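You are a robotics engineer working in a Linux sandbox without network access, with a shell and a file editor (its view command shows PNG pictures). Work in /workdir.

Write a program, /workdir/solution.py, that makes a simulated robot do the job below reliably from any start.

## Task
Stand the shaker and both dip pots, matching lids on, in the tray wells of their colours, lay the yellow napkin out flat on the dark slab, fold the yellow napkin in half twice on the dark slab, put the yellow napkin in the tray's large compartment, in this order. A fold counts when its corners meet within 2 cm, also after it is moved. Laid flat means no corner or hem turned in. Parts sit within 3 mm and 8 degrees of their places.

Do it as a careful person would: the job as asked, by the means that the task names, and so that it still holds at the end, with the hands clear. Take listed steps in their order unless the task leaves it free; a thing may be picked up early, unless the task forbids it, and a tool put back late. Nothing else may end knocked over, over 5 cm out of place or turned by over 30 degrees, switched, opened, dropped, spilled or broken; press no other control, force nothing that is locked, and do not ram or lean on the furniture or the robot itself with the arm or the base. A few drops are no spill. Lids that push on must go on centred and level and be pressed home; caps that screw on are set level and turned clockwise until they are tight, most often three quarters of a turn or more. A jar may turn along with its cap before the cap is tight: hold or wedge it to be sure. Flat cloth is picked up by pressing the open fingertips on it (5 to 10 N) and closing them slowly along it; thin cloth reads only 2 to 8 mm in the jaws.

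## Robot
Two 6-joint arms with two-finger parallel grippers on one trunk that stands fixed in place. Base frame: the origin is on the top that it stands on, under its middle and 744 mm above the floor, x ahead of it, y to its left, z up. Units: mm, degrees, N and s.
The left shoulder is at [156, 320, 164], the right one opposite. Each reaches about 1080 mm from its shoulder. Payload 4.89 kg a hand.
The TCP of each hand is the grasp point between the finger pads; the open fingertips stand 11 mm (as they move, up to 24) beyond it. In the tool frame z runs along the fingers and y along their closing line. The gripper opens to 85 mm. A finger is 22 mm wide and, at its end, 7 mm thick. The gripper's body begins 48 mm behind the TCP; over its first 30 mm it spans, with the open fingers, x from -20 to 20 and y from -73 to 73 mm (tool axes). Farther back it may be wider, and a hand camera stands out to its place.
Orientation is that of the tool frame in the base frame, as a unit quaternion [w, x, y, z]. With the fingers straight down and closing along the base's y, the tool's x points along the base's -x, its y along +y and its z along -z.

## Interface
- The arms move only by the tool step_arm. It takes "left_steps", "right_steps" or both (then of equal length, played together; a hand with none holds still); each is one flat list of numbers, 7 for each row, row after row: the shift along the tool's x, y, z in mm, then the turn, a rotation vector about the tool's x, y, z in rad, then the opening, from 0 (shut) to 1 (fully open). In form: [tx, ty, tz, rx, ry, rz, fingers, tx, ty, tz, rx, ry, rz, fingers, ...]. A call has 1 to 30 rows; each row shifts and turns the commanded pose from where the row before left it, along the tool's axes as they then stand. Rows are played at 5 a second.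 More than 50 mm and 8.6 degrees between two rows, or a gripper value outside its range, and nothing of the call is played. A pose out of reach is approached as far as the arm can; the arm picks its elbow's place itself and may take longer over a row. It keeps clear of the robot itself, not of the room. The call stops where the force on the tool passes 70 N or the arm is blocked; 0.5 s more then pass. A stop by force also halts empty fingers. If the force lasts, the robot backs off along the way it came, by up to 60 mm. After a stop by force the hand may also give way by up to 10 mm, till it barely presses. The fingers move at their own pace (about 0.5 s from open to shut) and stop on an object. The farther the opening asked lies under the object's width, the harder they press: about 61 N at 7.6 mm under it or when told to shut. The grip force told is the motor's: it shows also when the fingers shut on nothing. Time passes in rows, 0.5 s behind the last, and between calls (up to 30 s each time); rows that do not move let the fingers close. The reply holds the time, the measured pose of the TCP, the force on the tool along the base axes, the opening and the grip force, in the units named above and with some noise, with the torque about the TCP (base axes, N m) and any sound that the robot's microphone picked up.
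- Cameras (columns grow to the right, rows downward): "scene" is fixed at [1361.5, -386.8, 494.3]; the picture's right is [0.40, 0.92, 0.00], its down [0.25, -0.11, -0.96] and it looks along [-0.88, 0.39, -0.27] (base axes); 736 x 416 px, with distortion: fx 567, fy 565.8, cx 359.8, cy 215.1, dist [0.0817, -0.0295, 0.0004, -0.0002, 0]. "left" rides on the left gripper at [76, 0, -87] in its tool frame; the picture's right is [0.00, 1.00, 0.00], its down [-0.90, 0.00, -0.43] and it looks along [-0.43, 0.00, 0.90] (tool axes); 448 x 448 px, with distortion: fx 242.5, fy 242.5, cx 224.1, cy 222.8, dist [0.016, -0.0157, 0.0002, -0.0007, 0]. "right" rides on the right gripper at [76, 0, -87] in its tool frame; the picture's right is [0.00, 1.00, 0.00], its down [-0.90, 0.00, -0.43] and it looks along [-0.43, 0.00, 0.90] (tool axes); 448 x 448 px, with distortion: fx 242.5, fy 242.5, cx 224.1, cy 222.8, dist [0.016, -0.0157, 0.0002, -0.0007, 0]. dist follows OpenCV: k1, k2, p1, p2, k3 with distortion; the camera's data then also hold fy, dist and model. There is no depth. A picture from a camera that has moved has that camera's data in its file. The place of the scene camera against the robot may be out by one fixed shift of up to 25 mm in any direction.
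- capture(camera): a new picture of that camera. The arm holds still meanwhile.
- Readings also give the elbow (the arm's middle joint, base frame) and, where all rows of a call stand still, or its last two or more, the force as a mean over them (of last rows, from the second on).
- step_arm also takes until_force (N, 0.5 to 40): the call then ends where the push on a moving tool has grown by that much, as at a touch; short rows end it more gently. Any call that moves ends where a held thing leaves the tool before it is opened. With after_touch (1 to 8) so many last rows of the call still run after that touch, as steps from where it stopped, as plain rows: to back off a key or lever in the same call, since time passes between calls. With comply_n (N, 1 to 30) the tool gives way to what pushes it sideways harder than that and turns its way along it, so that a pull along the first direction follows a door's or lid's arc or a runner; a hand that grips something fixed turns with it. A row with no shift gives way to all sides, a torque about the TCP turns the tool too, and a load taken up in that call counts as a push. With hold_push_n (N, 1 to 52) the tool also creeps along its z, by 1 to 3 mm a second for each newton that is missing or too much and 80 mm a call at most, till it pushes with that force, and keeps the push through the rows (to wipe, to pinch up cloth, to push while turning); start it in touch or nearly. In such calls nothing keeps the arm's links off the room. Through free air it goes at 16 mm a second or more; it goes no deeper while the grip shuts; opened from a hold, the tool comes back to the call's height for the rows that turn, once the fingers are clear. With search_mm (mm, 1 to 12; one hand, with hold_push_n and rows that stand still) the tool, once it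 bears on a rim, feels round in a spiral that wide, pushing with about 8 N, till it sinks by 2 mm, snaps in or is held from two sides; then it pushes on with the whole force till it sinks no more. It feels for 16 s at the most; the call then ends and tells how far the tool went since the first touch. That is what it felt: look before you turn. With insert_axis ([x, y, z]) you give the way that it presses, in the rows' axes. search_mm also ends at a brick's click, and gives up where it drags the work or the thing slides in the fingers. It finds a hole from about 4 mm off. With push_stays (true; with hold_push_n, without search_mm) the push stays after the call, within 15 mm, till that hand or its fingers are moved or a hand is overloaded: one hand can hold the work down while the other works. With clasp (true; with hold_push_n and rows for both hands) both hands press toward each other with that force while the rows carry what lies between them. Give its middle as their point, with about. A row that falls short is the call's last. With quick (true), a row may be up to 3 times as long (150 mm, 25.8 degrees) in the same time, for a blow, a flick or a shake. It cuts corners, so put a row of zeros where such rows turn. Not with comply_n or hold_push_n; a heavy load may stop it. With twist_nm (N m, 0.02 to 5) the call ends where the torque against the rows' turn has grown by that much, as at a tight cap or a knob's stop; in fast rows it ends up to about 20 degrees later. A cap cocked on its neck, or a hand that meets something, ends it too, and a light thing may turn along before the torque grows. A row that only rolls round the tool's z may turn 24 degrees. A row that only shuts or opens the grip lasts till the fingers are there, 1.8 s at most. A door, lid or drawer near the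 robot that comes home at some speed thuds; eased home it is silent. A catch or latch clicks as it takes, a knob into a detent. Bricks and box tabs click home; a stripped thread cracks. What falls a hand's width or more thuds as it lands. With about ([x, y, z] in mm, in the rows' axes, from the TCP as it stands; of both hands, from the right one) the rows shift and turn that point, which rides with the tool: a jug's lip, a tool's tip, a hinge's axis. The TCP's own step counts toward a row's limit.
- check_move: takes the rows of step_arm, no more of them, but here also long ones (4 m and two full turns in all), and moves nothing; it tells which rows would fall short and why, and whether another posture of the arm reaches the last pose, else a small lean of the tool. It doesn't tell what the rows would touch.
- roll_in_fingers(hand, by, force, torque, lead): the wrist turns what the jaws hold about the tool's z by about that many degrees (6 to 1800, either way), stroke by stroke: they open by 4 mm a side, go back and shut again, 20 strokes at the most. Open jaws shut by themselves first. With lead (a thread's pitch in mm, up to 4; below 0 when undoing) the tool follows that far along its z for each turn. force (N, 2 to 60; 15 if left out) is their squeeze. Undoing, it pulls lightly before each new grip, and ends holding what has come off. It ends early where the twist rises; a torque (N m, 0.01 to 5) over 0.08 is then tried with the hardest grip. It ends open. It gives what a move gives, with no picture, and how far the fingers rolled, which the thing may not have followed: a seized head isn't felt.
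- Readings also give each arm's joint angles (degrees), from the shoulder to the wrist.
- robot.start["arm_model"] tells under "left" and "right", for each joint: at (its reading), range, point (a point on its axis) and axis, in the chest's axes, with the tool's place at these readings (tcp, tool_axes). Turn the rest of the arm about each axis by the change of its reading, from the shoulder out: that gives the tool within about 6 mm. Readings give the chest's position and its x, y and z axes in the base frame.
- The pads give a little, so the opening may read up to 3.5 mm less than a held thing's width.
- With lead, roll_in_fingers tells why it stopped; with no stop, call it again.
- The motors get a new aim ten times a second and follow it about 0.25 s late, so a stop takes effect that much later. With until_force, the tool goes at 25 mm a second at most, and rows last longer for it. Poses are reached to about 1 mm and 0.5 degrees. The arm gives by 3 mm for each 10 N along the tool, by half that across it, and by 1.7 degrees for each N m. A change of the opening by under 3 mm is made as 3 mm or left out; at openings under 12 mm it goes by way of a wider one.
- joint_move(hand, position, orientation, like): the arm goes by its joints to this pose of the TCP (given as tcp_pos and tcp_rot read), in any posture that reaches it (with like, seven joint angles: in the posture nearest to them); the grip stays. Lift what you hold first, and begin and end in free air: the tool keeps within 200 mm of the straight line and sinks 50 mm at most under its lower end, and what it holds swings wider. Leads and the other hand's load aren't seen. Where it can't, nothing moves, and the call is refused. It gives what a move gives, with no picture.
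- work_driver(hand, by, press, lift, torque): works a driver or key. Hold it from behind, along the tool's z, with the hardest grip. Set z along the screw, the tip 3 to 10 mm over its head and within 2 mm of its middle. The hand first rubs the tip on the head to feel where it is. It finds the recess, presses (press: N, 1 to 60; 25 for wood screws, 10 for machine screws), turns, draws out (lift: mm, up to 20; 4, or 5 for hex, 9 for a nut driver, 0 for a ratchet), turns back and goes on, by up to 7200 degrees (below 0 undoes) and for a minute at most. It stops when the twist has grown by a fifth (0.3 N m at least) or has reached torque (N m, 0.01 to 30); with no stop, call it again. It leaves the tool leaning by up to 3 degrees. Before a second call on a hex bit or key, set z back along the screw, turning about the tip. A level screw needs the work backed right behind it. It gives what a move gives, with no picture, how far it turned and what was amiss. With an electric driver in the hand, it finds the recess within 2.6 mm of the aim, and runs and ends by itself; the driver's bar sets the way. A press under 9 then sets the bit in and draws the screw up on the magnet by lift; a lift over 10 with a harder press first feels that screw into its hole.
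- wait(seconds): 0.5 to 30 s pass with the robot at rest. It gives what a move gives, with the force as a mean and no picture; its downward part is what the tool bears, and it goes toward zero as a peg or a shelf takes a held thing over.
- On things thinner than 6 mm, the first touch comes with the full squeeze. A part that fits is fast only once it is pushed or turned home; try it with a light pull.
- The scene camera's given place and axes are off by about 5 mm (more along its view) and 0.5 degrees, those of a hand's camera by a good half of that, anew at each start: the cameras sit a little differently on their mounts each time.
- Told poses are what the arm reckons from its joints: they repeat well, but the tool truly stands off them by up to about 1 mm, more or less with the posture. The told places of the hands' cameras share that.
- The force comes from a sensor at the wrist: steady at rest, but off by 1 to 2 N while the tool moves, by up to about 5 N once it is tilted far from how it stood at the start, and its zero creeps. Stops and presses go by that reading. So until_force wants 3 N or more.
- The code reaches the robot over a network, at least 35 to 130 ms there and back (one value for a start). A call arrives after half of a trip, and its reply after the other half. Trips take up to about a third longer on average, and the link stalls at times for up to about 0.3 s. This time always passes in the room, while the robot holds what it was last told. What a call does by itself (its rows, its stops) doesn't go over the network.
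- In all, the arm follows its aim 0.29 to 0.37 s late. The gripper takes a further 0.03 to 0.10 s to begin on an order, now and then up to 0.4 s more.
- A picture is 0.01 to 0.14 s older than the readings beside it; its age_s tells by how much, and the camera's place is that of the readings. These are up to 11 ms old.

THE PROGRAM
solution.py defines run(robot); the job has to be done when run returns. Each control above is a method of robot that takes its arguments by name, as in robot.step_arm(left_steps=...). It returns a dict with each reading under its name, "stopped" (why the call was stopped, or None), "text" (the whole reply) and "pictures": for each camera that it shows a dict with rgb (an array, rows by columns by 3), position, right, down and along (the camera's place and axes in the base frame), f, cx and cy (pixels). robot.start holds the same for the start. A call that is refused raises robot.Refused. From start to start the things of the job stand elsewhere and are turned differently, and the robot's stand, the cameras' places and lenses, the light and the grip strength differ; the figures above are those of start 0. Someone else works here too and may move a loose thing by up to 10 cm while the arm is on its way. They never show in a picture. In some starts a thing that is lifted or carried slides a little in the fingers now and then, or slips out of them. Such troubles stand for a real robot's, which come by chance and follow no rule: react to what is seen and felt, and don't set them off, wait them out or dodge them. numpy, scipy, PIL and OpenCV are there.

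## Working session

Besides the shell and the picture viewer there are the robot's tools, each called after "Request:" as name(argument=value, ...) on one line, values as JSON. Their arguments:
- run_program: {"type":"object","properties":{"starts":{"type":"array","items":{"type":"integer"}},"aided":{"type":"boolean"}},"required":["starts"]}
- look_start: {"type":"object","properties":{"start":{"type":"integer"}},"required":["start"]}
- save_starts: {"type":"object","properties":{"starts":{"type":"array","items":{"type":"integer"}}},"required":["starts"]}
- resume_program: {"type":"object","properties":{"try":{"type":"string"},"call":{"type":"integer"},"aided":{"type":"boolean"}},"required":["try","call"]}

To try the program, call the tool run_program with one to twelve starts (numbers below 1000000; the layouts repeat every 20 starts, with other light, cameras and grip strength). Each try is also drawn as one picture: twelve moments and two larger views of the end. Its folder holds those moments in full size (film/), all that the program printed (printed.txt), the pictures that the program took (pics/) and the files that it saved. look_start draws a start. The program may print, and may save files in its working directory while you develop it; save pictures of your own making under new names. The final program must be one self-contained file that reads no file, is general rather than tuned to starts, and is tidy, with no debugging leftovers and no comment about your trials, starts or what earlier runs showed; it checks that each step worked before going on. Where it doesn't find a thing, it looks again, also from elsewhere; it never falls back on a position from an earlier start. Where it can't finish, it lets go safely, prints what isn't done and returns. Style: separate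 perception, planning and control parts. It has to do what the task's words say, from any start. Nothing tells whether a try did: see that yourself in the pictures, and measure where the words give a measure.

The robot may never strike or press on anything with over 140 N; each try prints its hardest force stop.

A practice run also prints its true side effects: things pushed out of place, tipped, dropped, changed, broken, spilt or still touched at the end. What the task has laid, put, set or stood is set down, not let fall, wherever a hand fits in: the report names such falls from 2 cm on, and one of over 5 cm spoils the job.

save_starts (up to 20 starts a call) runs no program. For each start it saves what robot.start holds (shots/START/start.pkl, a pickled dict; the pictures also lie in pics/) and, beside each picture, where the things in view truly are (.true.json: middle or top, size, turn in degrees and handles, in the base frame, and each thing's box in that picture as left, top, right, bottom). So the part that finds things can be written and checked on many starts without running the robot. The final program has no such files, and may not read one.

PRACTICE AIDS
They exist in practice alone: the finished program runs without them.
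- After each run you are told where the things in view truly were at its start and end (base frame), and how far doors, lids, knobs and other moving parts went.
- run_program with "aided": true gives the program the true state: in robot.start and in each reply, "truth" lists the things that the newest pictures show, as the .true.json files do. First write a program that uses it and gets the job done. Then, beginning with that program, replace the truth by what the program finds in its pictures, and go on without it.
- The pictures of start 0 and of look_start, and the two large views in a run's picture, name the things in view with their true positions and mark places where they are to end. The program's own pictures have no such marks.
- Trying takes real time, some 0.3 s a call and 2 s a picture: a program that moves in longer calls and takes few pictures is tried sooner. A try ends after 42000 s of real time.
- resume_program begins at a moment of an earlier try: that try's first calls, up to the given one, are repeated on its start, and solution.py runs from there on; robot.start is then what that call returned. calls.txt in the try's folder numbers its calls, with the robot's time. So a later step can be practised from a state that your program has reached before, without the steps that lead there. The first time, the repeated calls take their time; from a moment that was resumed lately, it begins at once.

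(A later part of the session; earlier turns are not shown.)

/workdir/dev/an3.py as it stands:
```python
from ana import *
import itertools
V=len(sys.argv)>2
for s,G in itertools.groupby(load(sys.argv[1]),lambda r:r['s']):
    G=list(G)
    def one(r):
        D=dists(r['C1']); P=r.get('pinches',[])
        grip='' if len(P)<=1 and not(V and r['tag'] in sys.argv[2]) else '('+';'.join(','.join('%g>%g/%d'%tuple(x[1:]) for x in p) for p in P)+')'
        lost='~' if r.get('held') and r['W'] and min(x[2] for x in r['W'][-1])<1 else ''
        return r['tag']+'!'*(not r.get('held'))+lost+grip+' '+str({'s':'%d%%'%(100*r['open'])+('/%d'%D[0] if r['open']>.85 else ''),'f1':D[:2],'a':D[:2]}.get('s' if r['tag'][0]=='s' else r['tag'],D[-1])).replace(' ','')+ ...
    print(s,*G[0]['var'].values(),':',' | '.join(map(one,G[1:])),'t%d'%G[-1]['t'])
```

```bash
cd /workdir; cat src/70_folding.py; cd dev; python3 an3.py 040 | cut -c1-220
```

```text
# ======================================================================================
# The job: the napkin
# ======================================================================================

class Folding:
    """Lays the napkin out flat, folds it twice and puts it into the tray."""

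    CRUMPLED, FLAT, HALVED, QUARTERED, STOWED = range(5)
    STEPS = ("napkin laid out flat", "napkin folded once", "napkin folded twice", "napkin in the tray")
    MOVES, WAYS = 30, 5

    def __init__(self, eyes):
        self.eyes, self.arms, self.site = eyes, eyes.arms, eyes.site
        self.draping = Draping(eyes.arms)
        self.stage, self.missed = self.CRUMPLED, False
        self.side, self.widest = 1.54 * self.site.slab.half, 0.0
        self.place, self.reach = self.site.slab.centre, 225
        self.creases, self.tip, self.flattenings = [], 0.0, 0

    def run(self):
        """Returns the steps that are not done."""
        for moves_left in range(self.MOVES, -1, -1):
            try:
                napkin = self.inspect()
                if self.stage == self.STOWED or not moves_left:
                    break
                self.advance(napkin)
            except Trouble as trouble:
                print("Trouble: %s." % trouble)
                self.arms.let_go()
                self.arms.planner.unreached.clear()
        return self.STEPS[self.stage:]

    def inspect(self):
        """Sees how far the napkin has got. A step back is believed only after a second look."""
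        if self.stage == self.QUARTERED:
            self.eyes.check_tray()
        for wider in (1.0, 1.2):
            napkin = self.eyes.see_napkin(self.place, wider * self.reach)
            if self.judge(napkin) >= self.stage:
                break
        if self.judge(napkin) > self.stage == self.CRUMPLED:
            self.side = 1.016 * np.sqrt(napkin.area)
        self.stage = self.judge(napkin)
        self.creases = [*self.creases, self.site.slab.yaw][:np.clip(self.stage - self.FLAT, 0, 2)]
        return napkin

    def judge(self, napkin):
        _, _, *sides = napkin.box(0)
        short, long = np.sort(sides) / self.side
        neat = napkin.area > 0.885 * np.prod(sides) and short > 0.46
        if short > 0.9 and (neat if self.stage >= self.FLAT else self.laid_out(napkin)):
            return self.FLAT
        if self.stage >= self.FLAT and neat and short < 0.55 and long > 0.92:
            return self.HALVED
        if self.stage >= self.HALVED and neat and long < 0.56:
            return self.STOWED if self.site.tray.compartment.beyond(napkin.outline).max() < 4 else self.QUARTERED
        return self.CRUMPLED

    def laid_out(self, napkin):
        """Whether the napkin lies flat on the slab. The more often it has been laid out, the wider the limits."""
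        on_slab = self.site.slab.beyond(napkin.outline).max() < 14 * np.clip(self.flattenings, 1, 3)
        return on_slab and napkin.is_flat(max(self.flattenings / 3, 1))

    def sheets(self, napkin):
        """The napkin's rectangle, for each side by which it can be scooped up next."""
        if self.stage == self.FLAT:
            return [Sheet.of(napkin, self.site.slab.yaw, self.side)]
        if self.stage == self.HALVED:
            return [Sheet.of(napkin, self.creases[0] - 90 * crease, self.side, 1, crease) for crease in (1, -1)]
        return [Sheet.of(napkin, self.creases[0] + 180, self.side, 2, np.sign(wrap(self.creases[0] - self.creases[1])))]

    def moves(self, napkin):
        """The moves that would bring the napkin on, the best first; None for each that can't be made."""
        planner, slab, compartment = ClothPlanner(self.eyes.planner), self.site.slab, self.site.tray.compartment
        outside = planner.part_at_brink(napkin, self.side)
        if self.stage == self.CRUMPLED:
            step, sheets = planner.flattening, [Sheet(*hem) for hem in napkin.hems(slab.yaw, self.side)]
            ready = [outside] if outside.width > 0.75 * self.side else []
        else:
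            step, sheets = planner.stowing if self.stage == self.QUARTERED else planner.folding, self.sheets(napkin)
            ready = filter(planner.sticks_out, sheets)
        if not self.missed:
            yield from map(step, ready)
        if outside.width > 0.4 * self.side:
            yield planner.drawing(napkin, napkin.centre - 55 * heading(slab.yaw))
        if self.stage == self.QUARTERED and compartment.beyond(napkin.centre) < 0:
            yield planner.drawing(napkin, compartment.centre)
        else:
            yield planner.sliding(sheets, step)
        if self.stage == self.CRUMPLED and napkin.area > min(1.04 * self.widest, 0.7 * self.side ** 2):
            yield planner.spreading(napkin, self.side)
            if span(napkin.centre, slab.centre) > 45:
                yield planner.drawing(napkin, slab.centre)
        yield planner.trailing(napkin, self.side, self.tip)

    def advance(self, napkin):
        """Makes the next move, by the first way that the arms can go."""
        for _ in range(self.WAYS):
            move = first(self.moves(napkin))
            if move is None:
                break
            try:
                self.missed = not self.draping.run(move, self.note)
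            except NoWay:
                continue
            if isinstance(move, Trail):
                self.widest, self.tip = 0.0, self.tip + 90 * self.missed
            elif isinstance(move, Spread):
                self.widest = max(self.widest, napkin.area)
            return
        raise Trouble("the arms don't reach it")

    def note(self, move):
        """Keeps track of where the napkin lies after a move, which ways its creases face, and where its loosest tip is."""
        self.place = move.lay.centre
        if isinstance(move, Slide):
            self.creases = [crease + wrap(move.lay.yaw - move.grasp.yaw) for crease in self.creases]
        elif isinstance(move, Turnover):
            self.creases = [*self.creases, self.site.slab.yaw]
        elif isinstance(move, Stow):
            self.creases = [move.lay.yaw + np.sign(move.grasp.lean) * (crease - self.site.slab.yaw) for crease in self.creases]
        else:
            self.creases = []
            self.flattenings += isinstance(move, Flatten)
        self.tip = bearing(-heading(self.creases).sum(-1)) if self.creases else move.lay.yaw + 180
        self.reach = (225, 200, 140)[len(self.creases)]
2640 : s 65%=0 | sl 66%=0 | sh 94%/292=0 | sl 94%/288=0 | sh 99%/313=1 | sm 96%/315=1 | sm 99%/322=1 | sm 97%/314=1 | sm 99%/321=1 | sm 96%/313=1 | f1 [10,10]=2 | a [7,16]=2 | f2 31=3 | b 34=3 | in 13=4 t1666
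2642 : s 67%=0 | sl 67%=0 | sh 96%/292=1 | sm 99%/322=1 | f1 [6,10]=2 | a [5,10]=2 | f2 13=3 | b 20=3 | in 13=4 t1203
2645 : s 67%=0 | sl 68%=0 | sh 96%/312=1 | sm 94%/314=1 | f1 [6,13]=2 | a [4,15]=2 | f2 8=3 | b 11=3 | in 10=4 t1255
2648 : sl 43%=0 | s 69%=0 | sl 71%=0 | sh 98%/318=1 | sm 96%/315=1 | f1 [10,11]=2 | a [10,15]=2 | f2 11=3 | b 12=3 | in 15=4 t1315
2652 : s 69%=0 | sl 68%=0 | sh 97%/316=1 | sm 97%/316=1 | f1 [8,11]=2 | a [10,10]=2 | f2 9=3 | b 11=3 | in 9=4 t1864
2656 : s 67%=0 | sl 68%=0 | sh 96%/314=1 | sm 94%/312=1 | f1 [7,9]=2 | a [8,9]=2 | f2 9=3 | b 12=3 | in 11=4 t1470
2661 : s 60%=0 | sl 59%=0 | sh 96%/307=1 | sm 96%/305=1 | f1 [4,10]=2 | a [8,11]=2 | f2 7=3 | b 11=3 | in 29=0 | st 50%=0 | s 60%=0 | s 86%/248=0 | s 73%=0 | sl 89%/252=0 | sh 97%/268=0 | sl 95%/268=0 t1749
2663 : s 67%=0 | sl 67%=0 | sh 97%/315=1 | sm 98%/312=1 | f1 [6,13]=2 | a [12,13]=2 | f2 12=3 | b 11=3 | b 11=3 | b 11=4 t2337
2667 : s 69%=0 | sl 69%=0 | sh 97%/317=1 | sm 96%/317=1 | f1 [12,15]=2 | a [10,14]=2 | f2 17=3 | b 20=3 | in 17=4 t2772
2670 : s 65%=0 | sl 66%=0 | sh 95%/297=0 | sl 98%/319=0 | sh 99%/316=1 | sm 99%/317=1 | f1 [4,8]=2 | a [5,15]=2 | f2 11=3 | b 16=3 | in 13=0 | st 53%=0 | s 72%=0 | s 70%=0 | st(0>0/51;0>0/50;2>2/17) 51%=0 | sl 53%=0 t257
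2674 : s 67%=0 | sl 68%=0 | sh 95%/314=1 | sm 94%/312=1 | f1 [8,12]=2 | a [8,13]=2 | f2 27=3 | b 30=3 | in 27=4 t2648
2679 : s 67%=0 | sl 66%=0 | sh 98%/314=1 | sm 99%/318=1 | f1 [8,9]=2 | a [9,15]=2 | f2 10=3 | b 21=3 | in 7=4 t1153
```

```bash
cd /workdir; grep -n "stopped in" runs/040_start2656/log.txt | grep -v "changed by as much" | cut -c1-250; n=$(grep -n "stopped in" runs/040_start2656/log.txt | grep -v "changed by as much\|held thing" | head -1 | cut -d: -f1); sed -n "$((n-10)),$((n+8))p" runs/040_start2656/log.txt | cut -c1-200; grep -n "^>\|Trouble\|check" runs/040_start2640/log.txt | tail -16 | cut -c1-170
```

```text
409:  #406 t921.0 step R [365.4, -145.6, 84.8] F[-1.1, -0.4, -1.3] w6.4 g0 stopped in row 11 (right hand): the held thing left the tool; the commanded pose is now the measured one 
410:Trouble: a move stopped in row 11 (right hand): the held thing left the tool; the commanded pose is now the measured one.
526:  #516 t1166.7 step L [520.3, -16.3, 24.0] F[0.1, -1.8, 0.0] w8.7 g0 R [505.1, -290.1, 24.7] F[-2.4, 6.2, -4.3] w9.6 g0 stopped in row 7 (right hand): the held thing left the tool; the commanded pose is now the measured one 
608:  #587 t1313.7 step L [334.9, -50.2, 22.3] F[-0.5, -1.0, 0.8] w10.4 g0 R [326.5, -271.9, 22.4] F[-1.2, 0.4, -1.1] w10.4 g0 stopped in row 3 (right hand): the force on the tool passed its limit at 91 N (the readings are from after the 
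  #576 t1299.9 step R [324.1, -287.4, 164.5] F[-1.4, 0.4, -1.9] w85.3 g0  
  #578 t1302.2 step L [334.7, -49.2, 24.9] F[-0.4, -0.6, 0.2] w9.9 g0 R [324.0, -272.6, 24.8] F[-1.5, 0.4, -1.7] w10.4 g0  
  #579 t1303.3 wait L [334.6, -49.3, 25.2] F[-0.3, -0.7, 0.3] w10.4 g0 R [324.1, -272.6, 25.1] F[-1.5, 0.6, -1.7] w10.4 g0  
  #580 t1304.5 step L [334.6, -49.5, 23.2] F[-0.5, -0.8, 0.1] w9.9 g0 R [324.4, -272.4, 23.9] F[-1.3, 0.3, -1.5] w10.4 g0  
  #581 t1305.8 step L [334.5, -49.7, 22.5] F[-0.5, -0.8, 0.4] w10.4 g0 R [324.3, -272.5, 22.2] F[-1.6, 0.2, 0.1] w10.4 g0  
  #582 t1307.1 step L [334.7, -49.8, 22.2] F[-0.4, -0.1, 3.0] w9.9 g0 R [324.6, -272.5, 22.0] F[-3.9, -0.1, 14.1] w10.4 g1  
  #583 t1308.3 step L [334.7, -49.8, 22.1] F[-0.9, 0.1, 5.5] w9.9 g0 R [324.8, -272.5, 23.0] F[-1.6, 0.1, -2.0] w10.4 g0  
  #584 t1309.6 step L [334.7, -49.8, 22.1] F[-1.1, 0.1, 5.3] w9.9 g0 R [324.7, -272.3, 22.4] F[-1.7, 0.1, -1.1] w10.4 g0  
  #585 t1311.0 step L [334.7, -49.8, 22.2] F[-0.3, -0.5, 3.1] w9.9 g0 R [324.6, -272.3, 22.7] F[-1.1, 0.5, -0.2] w10.4 g0  
  #586 t1312.3 step L [334.9, -50.1, 22.1] F[-0.5, -1.0, 5.9] w9.9 g0 R [325.2, -272.2, 22.1] F[1.8, 0.6, -17.7] w10.4 g0  
  #587 t1313.7 step L [334.9, -50.2, 22.3] F[-0.5, -1.0, 0.8] w10.4 g0 R [326.5, -271.9, 22.4] F[-1.2, 0.4, -1.1] w10.4 g0 stopped in row 3 (right hand): the force on the tool passed its limit at 91 N
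  #588 t1315.0 step L [335.0, -50.2, 22.2] F[-0.3, -0.3, 2.0] w9.9 g0 R [326.0, -272.0, 22.7] F[-1.5, 0.6, -0.3] w10.4 g0  
  #589 t1316.2 step L [335.0, -50.0, 21.8] F[-0.4, -0.4, 5.9] w9.9 g0 R [327.0, -271.9, 21.9] F[-16.8, -0.3, 68.3] w10.7 g1  
  #590 t1317.5 step L [335.1, -50.0, 21.8] F[-0.1, -0.3, 5.5] w9.9 g0 R [326.6, -271.8, 33.7] F[-1.0, -0.2, -2.5] w10.4 g1  
  #591 t1318.7 step L [335.1, -50.0, 21.8] F[-0.4, -0.1, 5.8] w9.9 g0 R [326.5, -272.0, 32.0] F[-0.9, 0.3, -2.1] w10.4 g0  
  #592 t1320.0 step L [335.1, -50.0, 21.8] F[-0.2, 0.1, 5.4] w9.9 g0 R [326.4, -271.9, 31.0] F[-1.2, 0.0, -2.2] w10.4 g0  
  #593 t1321.3 step L [335.1, -50.0, 21.8] F[-0.4, 0.2, 5.5] w9.9 g0 R [326.5, -271.9, 28.9] F[-1.5, 0.0, -2.3] w10.4 g0  
  #594 t1327.9 step L [309.1, -10.4, 21.7] F[0.7, -1.5, 5.2] w9.9 g0 R [452.9, -177.4, 21.9] F[-2.8, -2.0, 8.2] w10.4 g0  
  #595 t1334.8 step L [261.3, 3.1, 21.7] F[1.2, -1.0, 5.3] w9.9 g0 R [479.3, -15.9, 22.0] F[-0.6, -1.9, 6.3] w10.4 g1  
451:> s open 0.43 top 25 D [79] vis [321, 271, 307, 174] [26, 153, 4, 2] 205
479:> s open 0.65 top 32 D [94] vis [324, 244, 302, 179] [6, 0, 5, 1] 257
508:> sl open 0.66 top 44 D [99] vis [324, 240, 316, 179] [9, -1, 6, 2] 257
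536:> sh open 0.94 top 15 D [291, 313, 321, 322] vis [298, 317, 319, 319] [1, 11, 2, 3] 314
561:> sl open 0.94 top 29 D [287, 317, 317, 321] vis [298, 311, 313, 321] [2, 8, 6, 5] 312
589:> sh open 0.99 top 8 D [313, 324, 327, 327] vis [322, 324, 319, 309] [4, 2, 4, -3] 320
610:> sm open 0.96 top 20 D [315, 322, 322, 323] vis [323, 311, 312, 306] [3, 3, -2, 1] 315
629:> sm open 0.99 top 4 D [322, 322, 325, 327] vis [323, 324, 309, 321] [3, 1, 6, -3] 321
648:> sm open 0.97 top 20 D [314, 317, 321, 326] vis [325, 312, 307, 302] [2, 4, -2, 1] 314
668:> sm open 0.99 top 4 D [321, 322, 325, 328] vis [326, 323, 306, 320] [2, 1, 5, 0] 321
686:> sm open 0.96 top 20 D [313, 318, 319, 326] vis [324, 312, 306, 303] [2, 3, -2, 0] 313
711:> f1 open 0.51 top 11 D [9, 10] vis [320, 157, 324, 161] [-2, 5, 6, 4] 226
742:> a open 0.49 top 28 D [6, 16] vis [153, 326, 162, 292] [5, 4, 9, 11] 219
764:> f2 open 0.25 top 34 D [6, 19, 20, 24, 27, 31] vis [161, 154, 160, 159] [2, 3, 2, 3] 159
783:> b open 0.25 top 31 D [8, 19, 19, 28, 29, 34] vis [157, 162, 159, 152] [2, 8, 3, 1] 158
809:> in open 0.24 top 23 D [3, 5, 7, 8, 10, 13] vis [166, 161, 124, 160] [2, 3, 3, 13] 151
```

```bash
cd /workdir; cat src/45_drape.py
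```

```text
# ======================================================================================
# Planning: cloth
# ======================================================================================

# Two hands stand `half` to either side of the middle; 0 means one hand. The fingers close along the forward
# heading, `yaw`. The middle is where they meet; open, they stand `ahead` of it. `hang` is the length of cloth
# that hangs under them once it is lifted. A hand with a forward `lean` scoops the cloth up at the table's edge;
# one without comes down on it from above.
Grasp = namedtuple("Grasp", "middle yaw half opening hang ahead lean", defaults=(0, 0))
Lay = namedtuple("Lay", "end yaw centre cost")  # where the grasp's middle and the cloth's end up; 0 is the best cost
Hold = namedtuple("Hold", "side turn tilt")  # one hand's side (1 is left), and its orientation against the heading


class Sheet(namedtuple("Sheet", "centre yaw length width folds crease skew", defaults=(0, 0, 0))):
    """The cloth as a rectangle.

    `yaw` points to the side that is to be scooped up next. The last crease lies on that side's left (1) or right (-1).
    The loose corners of the far side lie by `skew` farther to the left.
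    """

    @classmethod
    def of(cls, napkin, yaw, side, folds=0, crease=0):
        """The sheet between a napkin's tips, of which the loose ones count most.

        The near side may droop, so the length goes mainly by the cloth's known `side`.
        """
        (yaw, (far, near)), weights = napkin.ends(yaw), 0.5 + 0.4 * np.array([crease, -crease])
        length = 0.75 * side / max(folds, 1) + 0.25 * (near - far)[:, 0].mean()
        centre = (far[:, 0] @ weights + length / 2) * heading(yaw) + near[:, 1].mean() * heading(yaw + 90)
        return cls(centre, yaw, length, np.ptp(near[:, 1]), folds, crease, (far - near)[:, 1] @ weights)

    @property
    def overhang(self):
        """How far the near side is to stick out over the table's edge; the fewer its layers, the sooner it droops."""
        return (24.0, 27.0, 28.0)[self.folds]

    def place(self, back, left):
        """The place so far behind the near side's middle, and to its left."""
        return self.centre + (self.length / 2 - back) * heading(self.yaw) + left * heading(self.yaw + 90)


class Move(namedtuple("Move", "grasp lay leans holds worth", defaults=(None, -np.inf))):
    """One move of the cloth. Its stances are rows of x, y, z, yaw, half, forward lean and opening (0 while holding)."""

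    LEANS = ((0, 35), (0, 20), (0, 0))  # the choice of forward leans at the two ends of the laying, the best first
    RELEASE, AWAY = 30, (22, 26)  # the opening that lets go, and the step forward and up that follows
    PACE = 12

    def over_grasp(self, ahead, up, opening=0.0, lean=0.0, spread=0.0):
        middle, yaw, half = self.grasp[:3]
        return [*middle + at_height(ahead * heading(yaw), up), yaw, half and half + spread, lean, opening]

    def over_end(self, ahead, up, opening=0.0, lean=0.0):
        yaw = self.grasp.yaw + wrap(self.lay.yaw - self.grasp.yaw)
        return [*self.lay.end + at_height(ahead * heading(yaw), up), yaw, max(self.grasp.half - 1.5, 0), lean, opening]

    def beyond_brink(self, out, up, opening):
        """The stance with the lower fingertip so far out from the table's edge."""
        lean = self.grasp.lean
        return self.over_grasp(np.sign(lean) * (out - opening / 2 * heading(lean)[0]), up, opening, lean)

    def reaching(self):
        _, _, _, opening, _, ahead, lean = self.grasp
        hover = self.over_grasp(ahead + lean / 2, TRAVEL_HEIGHT + 20, opening, spread=15)
        if lean:
            under = 17 - opening * abs(heading(lean)[1])
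            return [hover, *(self.beyond_brink(*place, opening) for place in ((50, 30), (45, under), (8, under)))]
        return [hover, self.over_grasp(ahead, 45, opening), self.over_grasp(ahead, 5, opening)]

    def taking(self):
        if self.grasp.lean:
            return [self.beyond_brink(8, 2, self.grasp.opening), self.beyond_brink(2, 4, 9)]
        return [self.over_grasp(0, 5, spread=-1.5), self.over_grasp(0, 25, spread=-1.5)]

    def leaving(self):
        (ahead, up), lean = self.AWAY, self.leans[1]
        return [self.over_end(0, 8, self.RELEASE, lean), self.over_end(ahead, 8 + up, self.RELEASE, lean)]

    def patting(self):
        return []

    def rising(self):
        return [self.over_end(20, TRAVEL_HEIGHT + 20, self.RELEASE)]

    def stances(self):
        begin, end, way = self.phases()
        return np.array([*begin, *way[1:-1], *end])

    def phases(self):
        """The stances of the move's beginning, of its end, and of the way from one to the other."""
        yield [*self.reaching(), *self.taking()]
        yield [*self.laying(), *self.leaving(), *self.patting(), *self.rising()]
        yield [self.taking()[-1], *self.carrying(), self.laying()[0]]

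    def cloth_room(self, site):
        return np.inf

    @staticmethod
    def poses(stances, hold):
        """A hand's poses at stances, whose heights are those of the lowest corner of a fingertip."""
        stances = np.asarray(stances)
        rots = Rotation.from_euler("ZY", stances[:, [3, 5]], degrees=True).as_matrix() @ tool_rot(hold.turn, hold.tilt)
        aside = hold.side * stances[:, 4] - 8 * np.sign(hold.turn * hold.tilt)
        raised = 11 * abs(rots[:, 2, 0]) + (7 + stances[:, 6] / 2) * abs(rots[:, 2, 1])
        tips = stances[:, :3] + np.c_[(aside * heading(stances[:, 3] + 90)).T, raised]
        return Pose(tips - tip_reach(stances[:, 6:]) * rots[..., 2], rots)

    def stations(self, stances):
        """Stances as stations for `Arms.glide`."""
        ways = [map(Pose, *self.poses(stances, hold)) for hold in self.holds.values()]
        return [{hand: (pose, stance[6]) if stance[6] else pose for hand, pose in zip(self.holds, poses)}
                for stance, *poses in zip(stances, *ways)]


class Drape(Move):
    """The cloth is lifted till it hangs, and laid down again in a forward sweep.

    It is lifted by LIFT before it travels, and arrives with its end CRUISE above the table. That end brushes the
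    table for the length BRUSH while the hands sink by DIP, and is drawn on by DRAG while the rest is laid.
    """

    LIFT, CRUISE, BRUSH, DIP, DRAG = 180, 40, 110, 24, 25

    def carrying(self):
        hang, inward = self.grasp.hang, -np.sign(self.grasp.ahead + self.grasp.lean)
        lifted = self.over_grasp(inward * min(self.LIFT, hang) / 2, self.LIFT, spread=-1.5)
        return np.linspace(lifted, np.add(self.laying()[0], [0, 0, self.CRUISE - 20, 0, 0, 0, 0]), 9)

    def laying(self):
        hang, (early, late) = self.grasp.hang, self.leans
        run = hang - self.DIP + self.DRAG + self.BRUSH
        return [self.over_end(-run - 10, hang + 20, lean=early), self.over_end(-run, hang + 2, lean=early),
                *np.linspace(self.over_end(self.BRUSH - run, hang - self.DIP, lean=early), self.over_end(-25, 23, lean=late), 3),
                self.over_end(0, 8, lean=late)]

    def cloth_room(self, site):
        """The room that the hanging cloth leaves to things on its way."""
        things = joined(TRUNK, site.obstacles(), None if isinstance(self, Stow) else site.tray_rims())
        stances = np.array([*self.carrying()[2:], *self.laying()])
        width = max(self.grasp.half + 22, 85) * np.c_[heading(stances[:, 3] + 90).T, np.zeros(len(stances))]
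        drop = np.minimum(stances[:, 2:3] - self.lay.end[2], self.grasp.hang) * UP
        strips = [(stances[:, :3] + t * width, stances[:, :3] + t * width - drop, 6) for t in np.linspace(-1, 1, 9)]
        return gap(capsules(strips), things).min()


class Spread(Drape):
    LIFT, CRUISE, BRUSH, DIP, DRAG = 80, 60, 60, 30, 0
    LEANS, AWAY, PACE = ((0, -25), (0, 0), (20, 0), (-20, -20)), (30, 2), 20


class Flatten(Spread):
    LEANS, AWAY = ((0, 30), (0, 15), (0, 0), (-20, -10)), (36, 8)


class Trail(Spread):
    LIFT, CRUISE, DRAG = 400, 90, 50


class Stow(Drape):
    LIFT, CRUISE, BRUSH, DIP, DRAG = 230, 100, 50, 24, 10
    LEANS, AWAY = ((0, 35), (0, 20), (20, 20), (0, 0)), (30, 22)
    PEEL = 0.95  # how far the hand moves over the cloth for each mm that it rises

    def carrying(self):
        """It is peeled off the table, so that the raised part stands upright and can't sag to either side of the hand."""
        inward = -np.sign(self.grasp.lean) * self.PEEL
        return [*(self.over_grasp(inward * up, up) for up in (25, self.grasp.hang)), *super().carrying()]


class Turnover(Move):
    """One end of the cloth is turned over onto the other, like a page."""

    LEANS, AWAY = ((0, 40), (0, 25), (0, 10), (-10, 0), (-20, -10)), (36, 8)
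    RISE, ROUNDNESS = 0.82, 1.45  # the arc's height, as a share of the page's length; 1 is a triangle and 2 an ellipse

    def over_end(self, ahead, up, opening=0.0, lean=0.0):
        """The flatter the hands end, the farther on the hem comes to lie."""
        return super().over_end(ahead + 0.13 * self.leans[1], up, opening, lean)

    def carrying(self):
        angles = np.linspace(0, 180, 13)[1:-1]
        back, up = heading(angles) / np.linalg.norm(heading(angles), self.ROUNDNESS, axis=0)
        start, end = np.array([self.over_grasp(0, 8), self.over_end(0, 8)])
        arc = (start + end + back[:, None] * (start - end)) / 2
        arc[:, 2] += self.RISE * self.grasp.hang * up
        arc[:, 5] = np.interp(angles, (0, 60, 120, 180), (self.grasp.lean, self.leans[0], *self.leans))
        return arc

    def laying(self):
        return [self.over_end(0, 8, lean=self.leans[1])]

    def patting(self):
        """The way down onto the hem, which the fingers have bent up, and back."""
        return [self.over_end(12, up, 14) for up in (35, 5, 25)]


class Slide(Move):
    """The fingertips rest on the cloth and draw it over the table."""

    LEANS, PACE = ((0, 0),), 6

    def taking(self):
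        return self.reaching()[-1:]

    def carrying(self):
        start, end = np.array(self.taking() + self.laying())
        swing, way = end[3] - start[3], np.linspace(start, end, 7)
        for stance, share in zip(way, np.linspace(0, 1, 7)):
            chord = share * np.sinc(share * swing / 360) / np.sinc(swing / 360) * (end - start)[:3]
            stance[:3] = start[:3] + turn(UP, (share - 1) * swing / 2) @ chord
        return way

    def laying(self):
        return [self.over_end(0, 5, self.grasp.opening)]

    def leaving(self):
        return []

    def rising(self):
        return [self.over_end(0, up, self.grasp.opening) for up in (15, 45, TRAVEL_HEIGHT + 20)]


class ClothPlanner:
    """Chooses where the napkin is gripped and laid, and with which hands in which postures."""

    ENOUGH = 16.0
    HEM_DEPTH, TIP_OPENING = 36.5, 38.0
    SCOOP_LEANS = (55, 40, 30)
    LONE_INSET, LONE_COST = 74.0, 35.0
    HEM_INSET, FOLD_INSETS, TIP_INSET, CORNER_INSET = 22.0, (20.0, 14.0), 60.0, 46.0

    def __init__(self, planner):
        self.planner, self.site = planner, planner.site

    def trailing(self, napkin, side, way):
        """The move that pinches up the top layer near the tip that lies some way, so that the napkin falls open."""
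        ways = {way: 0.1 * abs(wrap(way - 90)) for way in range(0, 360, 45)}
        hang = np.sqrt(2) * side - self.TIP_INSET
        for place, yaw in napkin.tips(way, self.TIP_INSET):
            grasps = [Grasp(self.site.ground(place), yaw + off, 0, self.TIP_OPENING, hang) for off in (0, 180)]
            trail = self._choose(Trail, grasps, self._lays(side, 0, side / 2, ways, self._near(45)))
            if trail:
                return trail
        return None

    def spreading(self, napkin, side):
        """The move that pinches the napkin up along a stretch of hem that ends in a corner.

        It is laid down so that the other hem from that corner faces the table's front edge.
        """
        edges = [edge for edge in napkin.edges(50) if 0.4 * side < span(edge.start, edge.end) < 1.08 * side and edge.square.any()]
        for edge in sorted(edges, key=lambda edge: -span(edge.start, edge.end) - 200 * edge.square.sum()):
            along = unit(edge.end - edge.start)
            insets = [np.interp(span(edge.start, edge.end), (200, 280), (32 if square else 13, 48)) for square in edge.square]
            ends = edge.start + insets[0] * along, edge.end - insets[1] * along
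            grasp = self._edge_grasp(np.mean(ends, axis=0), bearing(along) - 90, span(*ends) / 2, self.HEM_DEPTH, side)
            ways = {way + off: 0.25 * abs(off) for way in np.array([90, -90])[edge.square] for off in range(-40, 41, 10)}
            spread = self._choose(Spread, [grasp], self._lays(side, side / 2, side / 2 - self.HEM_DEPTH, ways, self._near(45)))
            if spread:
                return spread
        return None

    def flattening(self, sheet):
        """The move that scoops the napkin up by both corners of a hem and lays it out, if it can with the same face up."""
        middle, side = self._on_brink(sheet.centre, sheet.yaw), sheet.length
        ways = {way + off: 0.3 * abs(off) + 0.05 * abs(way - 180) for way in (0, 90, 180, 270) for off in (0, 5, -5)}
        lays = self._lays(side, side, side / 2 - sheet.overhang, ways, self._near(12))
        return first(self._choose(Flatten, self._scoops(middle, face, sheet.width / 2 - self.HEM_INSET, side - sheet.overhang), lays)
                     for face in (1, -1))

    def folding(self, sheet):
        """The move that turns the side that sticks out over onto the opposite one. At a pinch, one hand folds it again."""
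        ahead, options = at_height(heading(sheet.yaw), 0), []
        both, one = (sheet.width / 2 - self.FOLD_INSETS[sheet.folds], 0, 0), (0, sheet.crease * (self.LONE_INSET - sheet.width / 2), self.LONE_COST)
        for half, aside, cost in (both, one) if sheet.folds else (both,):
            hinge = self.site.ground(sheet.place(sheet.length / 2, aside))
            middle, centre = self._on_brink(hinge, sheet.yaw), self.site.ground(sheet.place(0.75 * sheet.length, 0))
            end = 2 * hinge - middle + sheet.skew * np.cross(UP, ahead)
            options += [(grasp, Lay(end, 2 * sheet.yaw - grasp.yaw, centre, cost)) for grasp in self._scoops(middle, -1, half, span(middle, hinge))]
        return self._choose_among(Turnover, options)

    def stowing(self, sheet):
        """The move that takes the folded napkin by its four hems and lays it in the tray.

        It is held nearer to the loose corners than to the crease, which is stiffer, so that neither side flops over.
        """
        (centre, yaw, _), hang = self.site.tray.compartment, sheet.length - sheet.overhang
        aside = sheet.crease * (self.CORNER_INSET - sheet.width / 2)
        middle = self._on_brink(sheet.place(0, aside), sheet.yaw)
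        return self._choose_among(Stow, [
            (grasp, Lay(centre + turn(UP, way) @ [hang - sheet.length / 2, face * aside, 0], way, centre, 30 - 30 * face))
            for face in (1, -1) for grasp in self._scoops(middle, face, 0, hang) for way in yaw + np.arange(0, 360, 90)])

    def part_at_brink(self, napkin, side):
        """The sheet behind the stretch of cloth that lies across the table's front edge; its width may be 0."""
        yaw = self.site.slab.yaw
        place = self._on_brink(napkin.centre, yaw)[:2] + 3 * heading(yaw)
        right, left = napkin.chord(place, heading(yaw + 90))
        return Sheet(place + (left + right) / 2 * heading(yaw + 90), yaw, side, left - right)

    def sticks_out(self, sheet):
        """Whether a sheet's side sticks out over the table's front edge as far as a scoop needs."""
        slab = self.site.slab
        ends = np.array([sheet.place(sheet.overhang, share * sheet.width) for share in (-0.4, 0.4)])
        return abs((ends - slab.centre[:2]) @ heading(slab.yaw) - self.site.brink).max() < 13

    def sliding(self, sheets, then):
        """The move that slides the cloth till the side of one of some sheets sticks out. `then` plans the move to follow."""
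        return self._choose_among(Slide, [option for sheet in sheets for option in self._slides(sheet, then)])

    def drawing(self, napkin, goal):
        """The move by which one hand draws the napkin, as it lies, till its middle is on a place."""
        way = goal[:2] - napkin.centre
        place = self.site.ground(napkin.centre + max(napkin.chord(napkin.centre, unit(way))[1] - 55, 0) * unit(way))
        grasp = Grasp(place, bearing(way) + 90, 0, 64, 0)
        return self._choose(Slide, [grasp], [Lay(place + at_height(way, 0), grasp.yaw, self.site.ground(goal), 0)])

    def _slides(self, sheet, then):
        """The (grasp, lay) pairs that bring a sheet to the table's edge. While it turns, it should trail behind its crease."""
        slab, grasp, ample = self.site.slab, self._press(sheet), sheet._replace(length=sheet.length + 10 * (sheet.folds == 1))
        swing = wrap(slab.yaw - sheet.yaw)
        offset = turn(UP, swing) @ at_height(grasp.middle[:2] - sheet.centre, 0)
        drawn = (grasp.middle - offset - slab.centre) @ slab.axes()[:, 1] + sheet.crease * sheet.length * abs(swing) / 180
        for aside in (-140, -100, -75, -50, -25, 0, 25, 50, 75, 100, 140):
            goal = self._at_brink(sheet, drawn + aside)
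            following = abs(swing) < 135 and abs(drawn + aside) + sheet.width / 2 < slab.half and then(self._at_brink(ample, drawn + aside))
            if following:
                centre, pushed = at_height(goal.centre, self.site.level), max(-sheet.crease * aside, 0)
                yield grasp, Lay(centre + offset, grasp.yaw + swing, centre, 0.15 * abs(aside) + 0.3 * pushed - following.worth)

    def _press(self, sheet):
        """Where fingertips rest to slide a sheet: behind its hem, or on its crease, where the layers can't shift."""
        back, crease = sheet.overhang + 22, sheet.crease * (sheet.width / 2 - 8 - 6 * sheet.folds)
        place, yaw, half, opening = ((sheet.place(back, 0), 0, sheet.width / 2 - 30, 10),
                                     (sheet.place(sheet.length / 2, crease), 90 * sheet.crease, sheet.length / 2 - back, 10),
                                     (sheet.place(back + 26, crease), 0, 0, 64))[sheet.folds]
        return Grasp(self.site.ground(place), sheet.yaw + yaw, half, opening, 0)

    def _at_brink(self, sheet, left):
        """A sheet as it lies with its side sticking out, so far to the left of the slab's middle."""
        slab = self.site.slab
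        centre = slab.centre + slab.axes() @ [self.site.brink + sheet.overhang - sheet.length / 2, left, 0]
        return sheet._replace(centre=centre[:2], yaw=slab.yaw)

    def _scoops(self, middle, face, half, hang):
        """Grasps at the table's front edge, heading outward (face 1) or inward (-1)."""
        return [Grasp(middle, self.site.slab.yaw + 90 - 90 * face, half, FULL_OPENING, hang, lean=face * lean) for lean in self.SCOOP_LEANS]

    def _on_brink(self, place, yaw):
        """Where the line from a place along a heading crosses the table's front edge."""
        slab = self.site.slab
        way = (self.site.brink - (place[:2] - slab.centre[:2]) @ heading(slab.yaw)) / heading(yaw - slab.yaw)[0]
        return at_height(place[:2] + way * heading(yaw), self.site.level)

    def _edge_grasp(self, place, yaw, half, depth, length):
        """One finger pins the cloth at a depth from its edge, and the other pushes the edge up to it."""
        opening = depth + 8
        return Grasp(self.site.ground(place - depth * heading(yaw)), yaw, half, opening, length - depth, ahead=opening / 2)

    @staticmethod
    def _near(best):
        """Places round one that lies so far ahead of the slab's middle, with their costs."""
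        return {(best + ahead, left): 0.12 * np.hypot(ahead, left) for ahead in (0, 12, 24) for left in (0, 28, -28, 40, -40)}

    def _lays(self, depth, width, lead, ways, places):
        """Lays that leave a cloth of this size on the slab, its middle `lead` behind the hands.

        `ways` and `places` hold headings and places in the slab's frame, with their costs.
        """
        slab, lays = self.site.slab, []
        corners = np.array(list(itertools.product((-depth / 2, depth / 2), (-width / 2, width / 2), [0])))
        for way, place in itertools.product(ways, places):
            centre, axes = slab.centre + slab.axes() @ at_height(place, 0), turn(UP, slab.yaw + way)
            if slab.beyond(centre + corners @ axes.T).max() < -4:
                lays.append(Lay(centre + lead * axes[:, 0], slab.yaw + way, centre, ways[way] + places[place]))
        return lays

    def _choose(self, kind, grasps, lays):
        return self._choose_among(kind, itertools.product(grasps, lays))

    def _choose_among(self, kind, options):
        """The best move of a kind with one of some (grasp, lay) pairs; None if there is none."""
        moves = [(lay.cost + 0.04 * abs(wrap(lay.yaw - grasp.yaw)) + 6 * rank - 1.5 * abs(grasp.lean), kind(grasp, lay, leans))
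                 for (grasp, lay), (rank, leans) in itertools.product(options, enumerate(kind.LEANS))]
        best, most = None, -np.inf
        for cost, move in sorted(moves, key=lambda option: option[0]):
            if most > self.ENOUGH - cost - 6:
                break
            for hands in (HANDS, HANDS[::-1]) if move.grasp.half else zip(HANDS):
                worths = np.inf
                for phase in move.phases():
                    worths = np.minimum(worths, self._worths(hands, tuple(map(tuple, np.round(phase, 1)))) - cost)
                    if worths.max() <= most:
                        break
                if worths.max() > most and move.cloth_room(self.site) > 0:
                    choice, most = np.unravel_index(worths.argmax(), worths.shape), worths.max()
                    best = move._replace(holds={hand: self._holds(hands, hand)[index] for hand, index in zip(hands, choice)}, worth=most)
        return best

    @staticmethod
    def _holds(hands, hand):
        """The holds that one of some hands, listed from left to right, can choose from."""
        return [Hold(len(hands) - 1 - 2 * hands.index(hand), *way) for way in itertools.product((90, -90), (0, 15, -15, 30, -30))]

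    @functools.lru_cache(maxsize=9999)
    def _worths(self, hands, stances):
        """How well hands get through stances, with an axis for each hand's holds; minus infinity where they don't."""
        openings, rooms, links, costs = np.array(stances)[:, 6], [], [], []
        for hand in hands:
            holds = self._holds(hands, hand)
            postures = arm_joints(hand, stack([Move.poses(stances, hold) for hold in holds]))
            room = self.planner.room(hand, postures, openings, things=joined(self.site.obstacles(), self.site.tray_rims())).min(-1)
            room[(abs(np.diff(postures, axis=1)) > 100).any((1, 2))] = 0
            if len(hands) == 1 and room.max() > 1:
                room[room > 1] = np.minimum(room[room > 1], self.planner.room_from_resting(hand, postures[room > 1]))
            rooms.append(room)
            links.append([arm_shape(hand, row, openings)[1] if free > 1 else None for row, free in zip(postures, room)])
            costs.append([(hold.tilt / 10) ** 2 for hold in holds])
        room = functools.reduce(np.minimum.outer, rooms)
        for a, b in np.argwhere(room > 1) if len(hands) == 2 else ():
            room[a, b] = min(room[a, b], mutual_room(links[0][a], links[1][b]).min(), stand_room(links[1][b], links[0][a]).min())
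        return np.where(room > 1, np.minimum(room, self.ENOUGH), -np.inf) - functools.reduce(np.add.outer, np.array(costs))
```

```bash
cd /workdir; cat src/52_draping.py src/20_napkin.py
```

```text
class Draping:
    """Plays the moves of the cloth."""

    SLIDING_PRESSES, PRESSES = {1: 9.0, 2: 6.0}, (6.0, 8.0, 10.0)
    GENTLE_OPENING, LEAST_WIDTH, LEAST_SQUEEZE = 2.0, 1.0, 4.0

    def __init__(self, arms):
        self.arms = arms

    def run(self, move, done):
        """Plays a whole move, and calls `done` with it once the cloth lies. Returns whether the fingers got hold of it."""
        arms, reach = self.arms, move.stations(move.reaching())
        hover, *later = move.stations(move.stances())
        arms.travel({hand: pose for hand, (pose, _) in hover.items()}, later)
        arms.move(*reach, step=25)
        held = (self.slide if isinstance(move, Slide) else self.carry)(move)
        if held:
            done(move)
            self.leave(move)
        else:
            self.follow(reach[::-1], 20)
        arms.grip({hand: FULL_OPENING for hand in move.holds})
        return held

    def carry(self, move):
        """Takes the cloth up, lets it come to rest and lays it on its place."""
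        if not (self.scoop if move.grasp.lean else self.take)(move):
            return False
        way, laying = move.stations(move.carrying()), move.stations(move.laying())
        if isinstance(move, Drape):
            self.follow(way, 30)
            self.secure(move.holds)
            way = laying[:1] * 4
        self.follow(way + laying, move.PACE)
        return True

    def slide(self, move):
        arms, way, press = self.arms, move.stations(move.carrying()), self.SLIDING_PRESSES[len(move.holds)]
        arms.press(move.holds, press)
        rises = {hand: (arms.aim[hand].pos[2] - pose.pos[2]) * UP for hand, (pose, _) in way[0].items()}
        self.follow([{hand: shifted(station[hand][0], rises[hand]) for hand in rises} for station in way], move.PACE, hold_push_n=press)
        return True

    def leave(self, move):
        """Lets go of the cloth, pats it down where it was held and lifts the hands."""
        if move.leaving():
            opened, aside = move.stations(move.leaving())
            self.arms.glide(opened, opened, opened)
            self.follow([aside], 10)
        if move.patting():
            self.follow(move.stations(move.patting()), 6, gradual=True)
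        self.follow(move.stations(move.rising()), 25, gradual=True)

    def scoop(self, move):
        """Closes the fingers round the cloth that sticks out over the table's edge. Returns whether all hold."""
        risen, closing = move.stations(move.taking())
        try:
            self.follow([risen], 5, until_force=10)
        except Trouble:
            self.arms.planner.site.brink += 3  # a finger has met the table from below
            return False
        self.follow([closing], 5, gradual=True)
        self.arms.grip({hand: 0 for hand in move.holds})
        return not self.empty(move)

    def empty(self, move):
        return [hand for hand in move.holds if self.arms.width(hand) < self.LEAST_WIDTH]

    def take(self, drape):
        """Pinches the cloth and raises it a little; a hand that comes up empty tries again. Returns whether all hold."""
        arms, empty = self.arms, list(drape.holds)
        *_, ready, low, raised = drape.stations(drape.reaching() + drape.taking())
        for press in self.PRESSES:
            self.pinch(drape.grasp, empty, press)
            if not isinstance(drape, Trail):
                arms.grip({hand: 0 for hand in empty})
            self.follow([raised], 12)
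            self.secure(drape.holds)
            empty = self.empty(drape)
            if not empty:
                return True
            arms.grip({hand: drape.grasp.opening for hand in empty})
            arms.glide({**low, **{hand: ready[hand] for hand in empty}}, step=10)
        arms.grip({hand: drape.grasp.opening for hand in drape.holds})
        return False

    def pinch(self, grasp, hands, press):
        """Presses the open fingertips on the cloth and closes them slowly along it, no harder than it takes."""
        arms = self.arms
        arms.press(hands, press)
        self.close(grasp, hands, self.GENTLE_OPENING)
        arms.glide({hand: shifted(arms.aim[hand], (2 + arms.GIVE * press) * UP) for hand in hands})
        self.secure(hands)

    def close(self, grasp, hands, goal):
        """Closes the fingers step by step, with their tips on one level."""
        arms, start = self.arms, self.arms.opening[hands[0]]

        def closing(aim, opening):
            slide = at_height(grasp.ahead * (opening - start) / grasp.opening * heading(grasp.yaw), 0.7 * (opening < 9))
            return shifted(aim, slide - (tip_reach(opening) - tip_reach(start)) * aim.rot[:, 2]), opening

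        openings = np.linspace(start, goal, int((start - goal) / 7) + 2)[1:]
        self.check(arms.play({hand: [closing(arms.aim[hand], opening) for opening in openings] for hand in hands}))

    def secure(self, hands):
        """Shuts those hands fully that don't feel the cloth."""
        loose = {hand: 0 for hand in hands if self.arms.squeeze(hand) < self.LEAST_SQUEEZE}
        if loose:
            self.arms.grip(loose)

    def follow(self, stations, step, **how):
        """Goes through stations, and goes on if a hand falters or the cloth leaves it; any other stop is trouble."""
        for tries_left in (4, 3, 2, 1, 0):
            stopped = self.arms.glide(*stations, step=step, **how)
            if not (stopped == Arms.FELL_SHORT and tries_left or self.check(stopped)):
                return
            distances = [sum(np.linalg.norm(pose_of(to).pos - self.arms.aim[hand].pos) for hand, to in station.items())
                         for station in stations]
            stations = stations[-max(np.argmin(distances[::-1]), 1):]

    @staticmethod
    def check(stopped):
        """Returns whether a call ended because cloth left a hand; any other stop is trouble."""
        if stopped and "left the tool" not in stopped:
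            raise Trouble("a move with the napkin " + stopped)
        return bool(stopped)


# ======================================================================================
# Perception: the napkin
# ======================================================================================

# A straight stretch of the outline, with the cloth on its left; `square` tells at which ends it makes a right angle.
Edge = namedtuple("Edge", "start end square")


def fit_line(points):
    """A place on the line through points, and its direction from the first of them toward the last."""
    direction, place = cv2.fitLine(points.astype(np.float32), cv2.DIST_L1, 0, 0.01, 0.01).reshape(2, 2).astype(float)
    return place, direction * np.copysign(1, direction @ (points[-1] - points[0]))


def find_napkin(views, grid, on_wood):
    """The napkin on a grid of 1 mm, if the views show all of it. `on_wood` marks where the ground is yellowish too."""
    colours = np.array([cv2.GaussianBlur(view.colours(grid), (5, 5), 1.0) for view in views])
    seen = np.isfinite(colours).all(-1)
    colours = np.take_along_axis(np.nan_to_num(colours), seen.argmax(0)[None, ..., None], axis=0)[0]
    red, green, blue = np.moveaxis(tone(colours), -1, 0)
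    gold = (green - blue) * (red - green > -0.04) * (red - green < 0.8 * (green - blue))
    full = np.sort(gold, axis=None)[-9000]
    cloth = np.uint8(gold > full * np.where(on_wood, 0.76, 0.5))
    cloth = cv2.morphologyEx(cv2.morphologyEx(cloth, cv2.MORPH_OPEN, disc(3)), cv2.MORPH_CLOSE, disc(5))
    outlines = cv2.findContours(cloth, cv2.RETR_EXTERNAL, cv2.CHAIN_APPROX_NONE)[0]
    if full < 0.55 or not outlines:
        return None
    cells = tuple(max(outlines, key=cv2.contourArea)[:, 0, ::-1].T)
    napkin = Napkin(grid[cells][:, :2])
    return napkin if napkin.area > 8000 and ndimage.binary_erosion(seen.any(0), iterations=3)[cells].all() else None


class Napkin:
    """The napkin as its outline, which runs counterclockwise, shows it from above."""

    def __init__(self, outline):
        self.outline = outline
        self.contour = outline.astype(np.float32)
        moments = cv2.moments(self.contour[:, None])
        self.area = moments["m00"]
        self.centre = np.array([moments["m10"], moments["m01"]]) / self.area

    def depth(self, place):
        """How far a place lies inside the outline."""
        return cv2.pointPolygonTest(self.contour, (float(place[0]), float(place[1])), True)

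    def chord(self, place, direction):
        """How far the cloth reaches back (below 0) and ahead from a place along a direction."""
        offsets = self.outline - place
        sides = offsets @ left_of(direction) > 0
        crossings = offsets[sides != np.roll(sides, 1)] @ direction
        if self.depth(place) < 1:
            return np.zeros(2)
        return np.array([crossings[crossings < 0].max(), crossings[crossings > 0].min()])

    def edges(self, band):
        """The straight stretches of the outline, cut to where a band of this depth along them is all cloth."""
        bends = cv2.approxPolyDP(self.contour, 8, True)[:, 0]
        marks = sorted(np.linalg.norm(self.outline - bend, axis=1).argmin() for bend in bends)
        for begin, end in zip(marks, marks[1:] + [marks[0] + len(self.outline)]):
            points = self.outline.take(range(begin + 8, end - 8), axis=0, mode="wrap")
            if len(points) > 50:
                place, along = fit_line(points)
                rim, shallow, middle, deep = (self.chord(place + depth * left_of(along), along) for depth in (6, 25, band, 85))
                back, ahead = max(rim[0], shallow[0], middle[0]), min(rim[1], shallow[1], middle[1])
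                square = (abs(deep - shallow) < 14) & (abs(middle - shallow) < 12) & (abs(rim - shallow) < 25)
                yield Edge(place + back * along, place + ahead * along, square)

    def hems(self, yaw, side):
        """The boxes of the whole cloth behind each hem that lies open from corner to corner and faces about a heading."""
        for start, end, _ in self.edges(25):
            facing = bearing(end - start) - 90
            if self.area > 0.55 * side ** 2 and 0.8 * side < span(start, end) < 1.08 * side and abs(wrap(facing - yaw)) < 50:
                yield (start + end) / 2 - side / 2 * heading(facing), facing, side, span(start, end)

    def corners(self):
        """The corners of the four-sided figure that the outline follows best."""
        corners = cv2.boxPoints(cv2.minAreaRect(self.contour)).astype(float)
        for reach in (40, 14, 7):
            lines = []
            for start, end in zip(corners, np.roll(corners, -1, axis=0)):
                along, offsets = unit(end - start), self.outline - (start + end) / 2
                near = (abs(offsets @ along) < 0.4 * span(start, end)) & (abs(offsets @ left_of(along)) < reach)
                place, along = fit_line(self.outline[near]) if near.sum() > 30 else (start, along)
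                lines.append([*left_of(along), -left_of(along) @ place])
            crossings = np.cross(np.roll(lines, 1, axis=0), lines)
            corners = crossings[:, :2] / crossings[:, 2:]
        return corners

    def box(self, yaw):
        """The smallest rectangle round the outline: its middle, its axis nearest to a heading, its length that way, its width."""
        centre, sides, angle = cv2.minAreaRect(self.contour)
        axis = yaw + wrap(angle - yaw, 90)
        return (np.array(centre), axis, *(sides if abs(wrap(axis - angle, 180)) < 45 else sides[::-1]))

    def ends(self, yaw):
        """The box's axis nearest to a heading, and the tips in that axis's frame: those behind and ahead, right and left."""
        axis, tips = self.box(yaw)[1], []
        for signs in itertools.product((-1, 1), repeat=2):
            points = self.outline @ turn(UP, axis)[:2, :2] * signs
            near = np.linalg.norm(points - points[points.sum(1).argmax()], axis=1) < 12
            tips.append(signs * points[near].max(0))
        return axis, np.reshape(tips, (2, 2, 2))

    def is_flat(self, slack=1.0):
        """Whether it shows as a full square, with no corner or hem turned in. `slack` widens the limits."""
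        corners = self.corners()
        chords = np.array([[np.ptp(self.chord((start + end) / 2, unit(end - start)))
                            for start, end in np.linspace(*corners[sides, :], 11)[1::2]]
                           for sides in ([[0, 3], [1, 2]], [[0, 1], [3, 2]])])
        flaws = (np.ptp(chords, axis=1).max() / 15, np.ptp(chords.mean(1)) / 10, -min(map(self.depth, corners)) / 11.5,
                 abs(span(*corners[::2]) - span(*corners[1::2])) / 25,
                 (1.007 - self.area / cv2.contourArea(corners.astype(np.float32))) / 0.01)
        return max(flaws) < slack

    def tips(self, way, inset):
        """Places so far behind the outline's tips, with the headings of these, from the tip that lies some way on."""
        for off in (0, 90, -90, 180):
            offsets = self.outline - self.centre
            tip = self.outline[(offsets @ heading(way + off) + np.linalg.norm(offsets, axis=1)).argmax()]
            near = self.outline[np.linalg.norm(self.outline - tip, axis=1) < 1.3 * inset]
            outward = unit(tip - near.mean(0))
            if self.depth(tip - inset * outward) > 10:
                yield tip - inset * outward, bearing(outward)
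```

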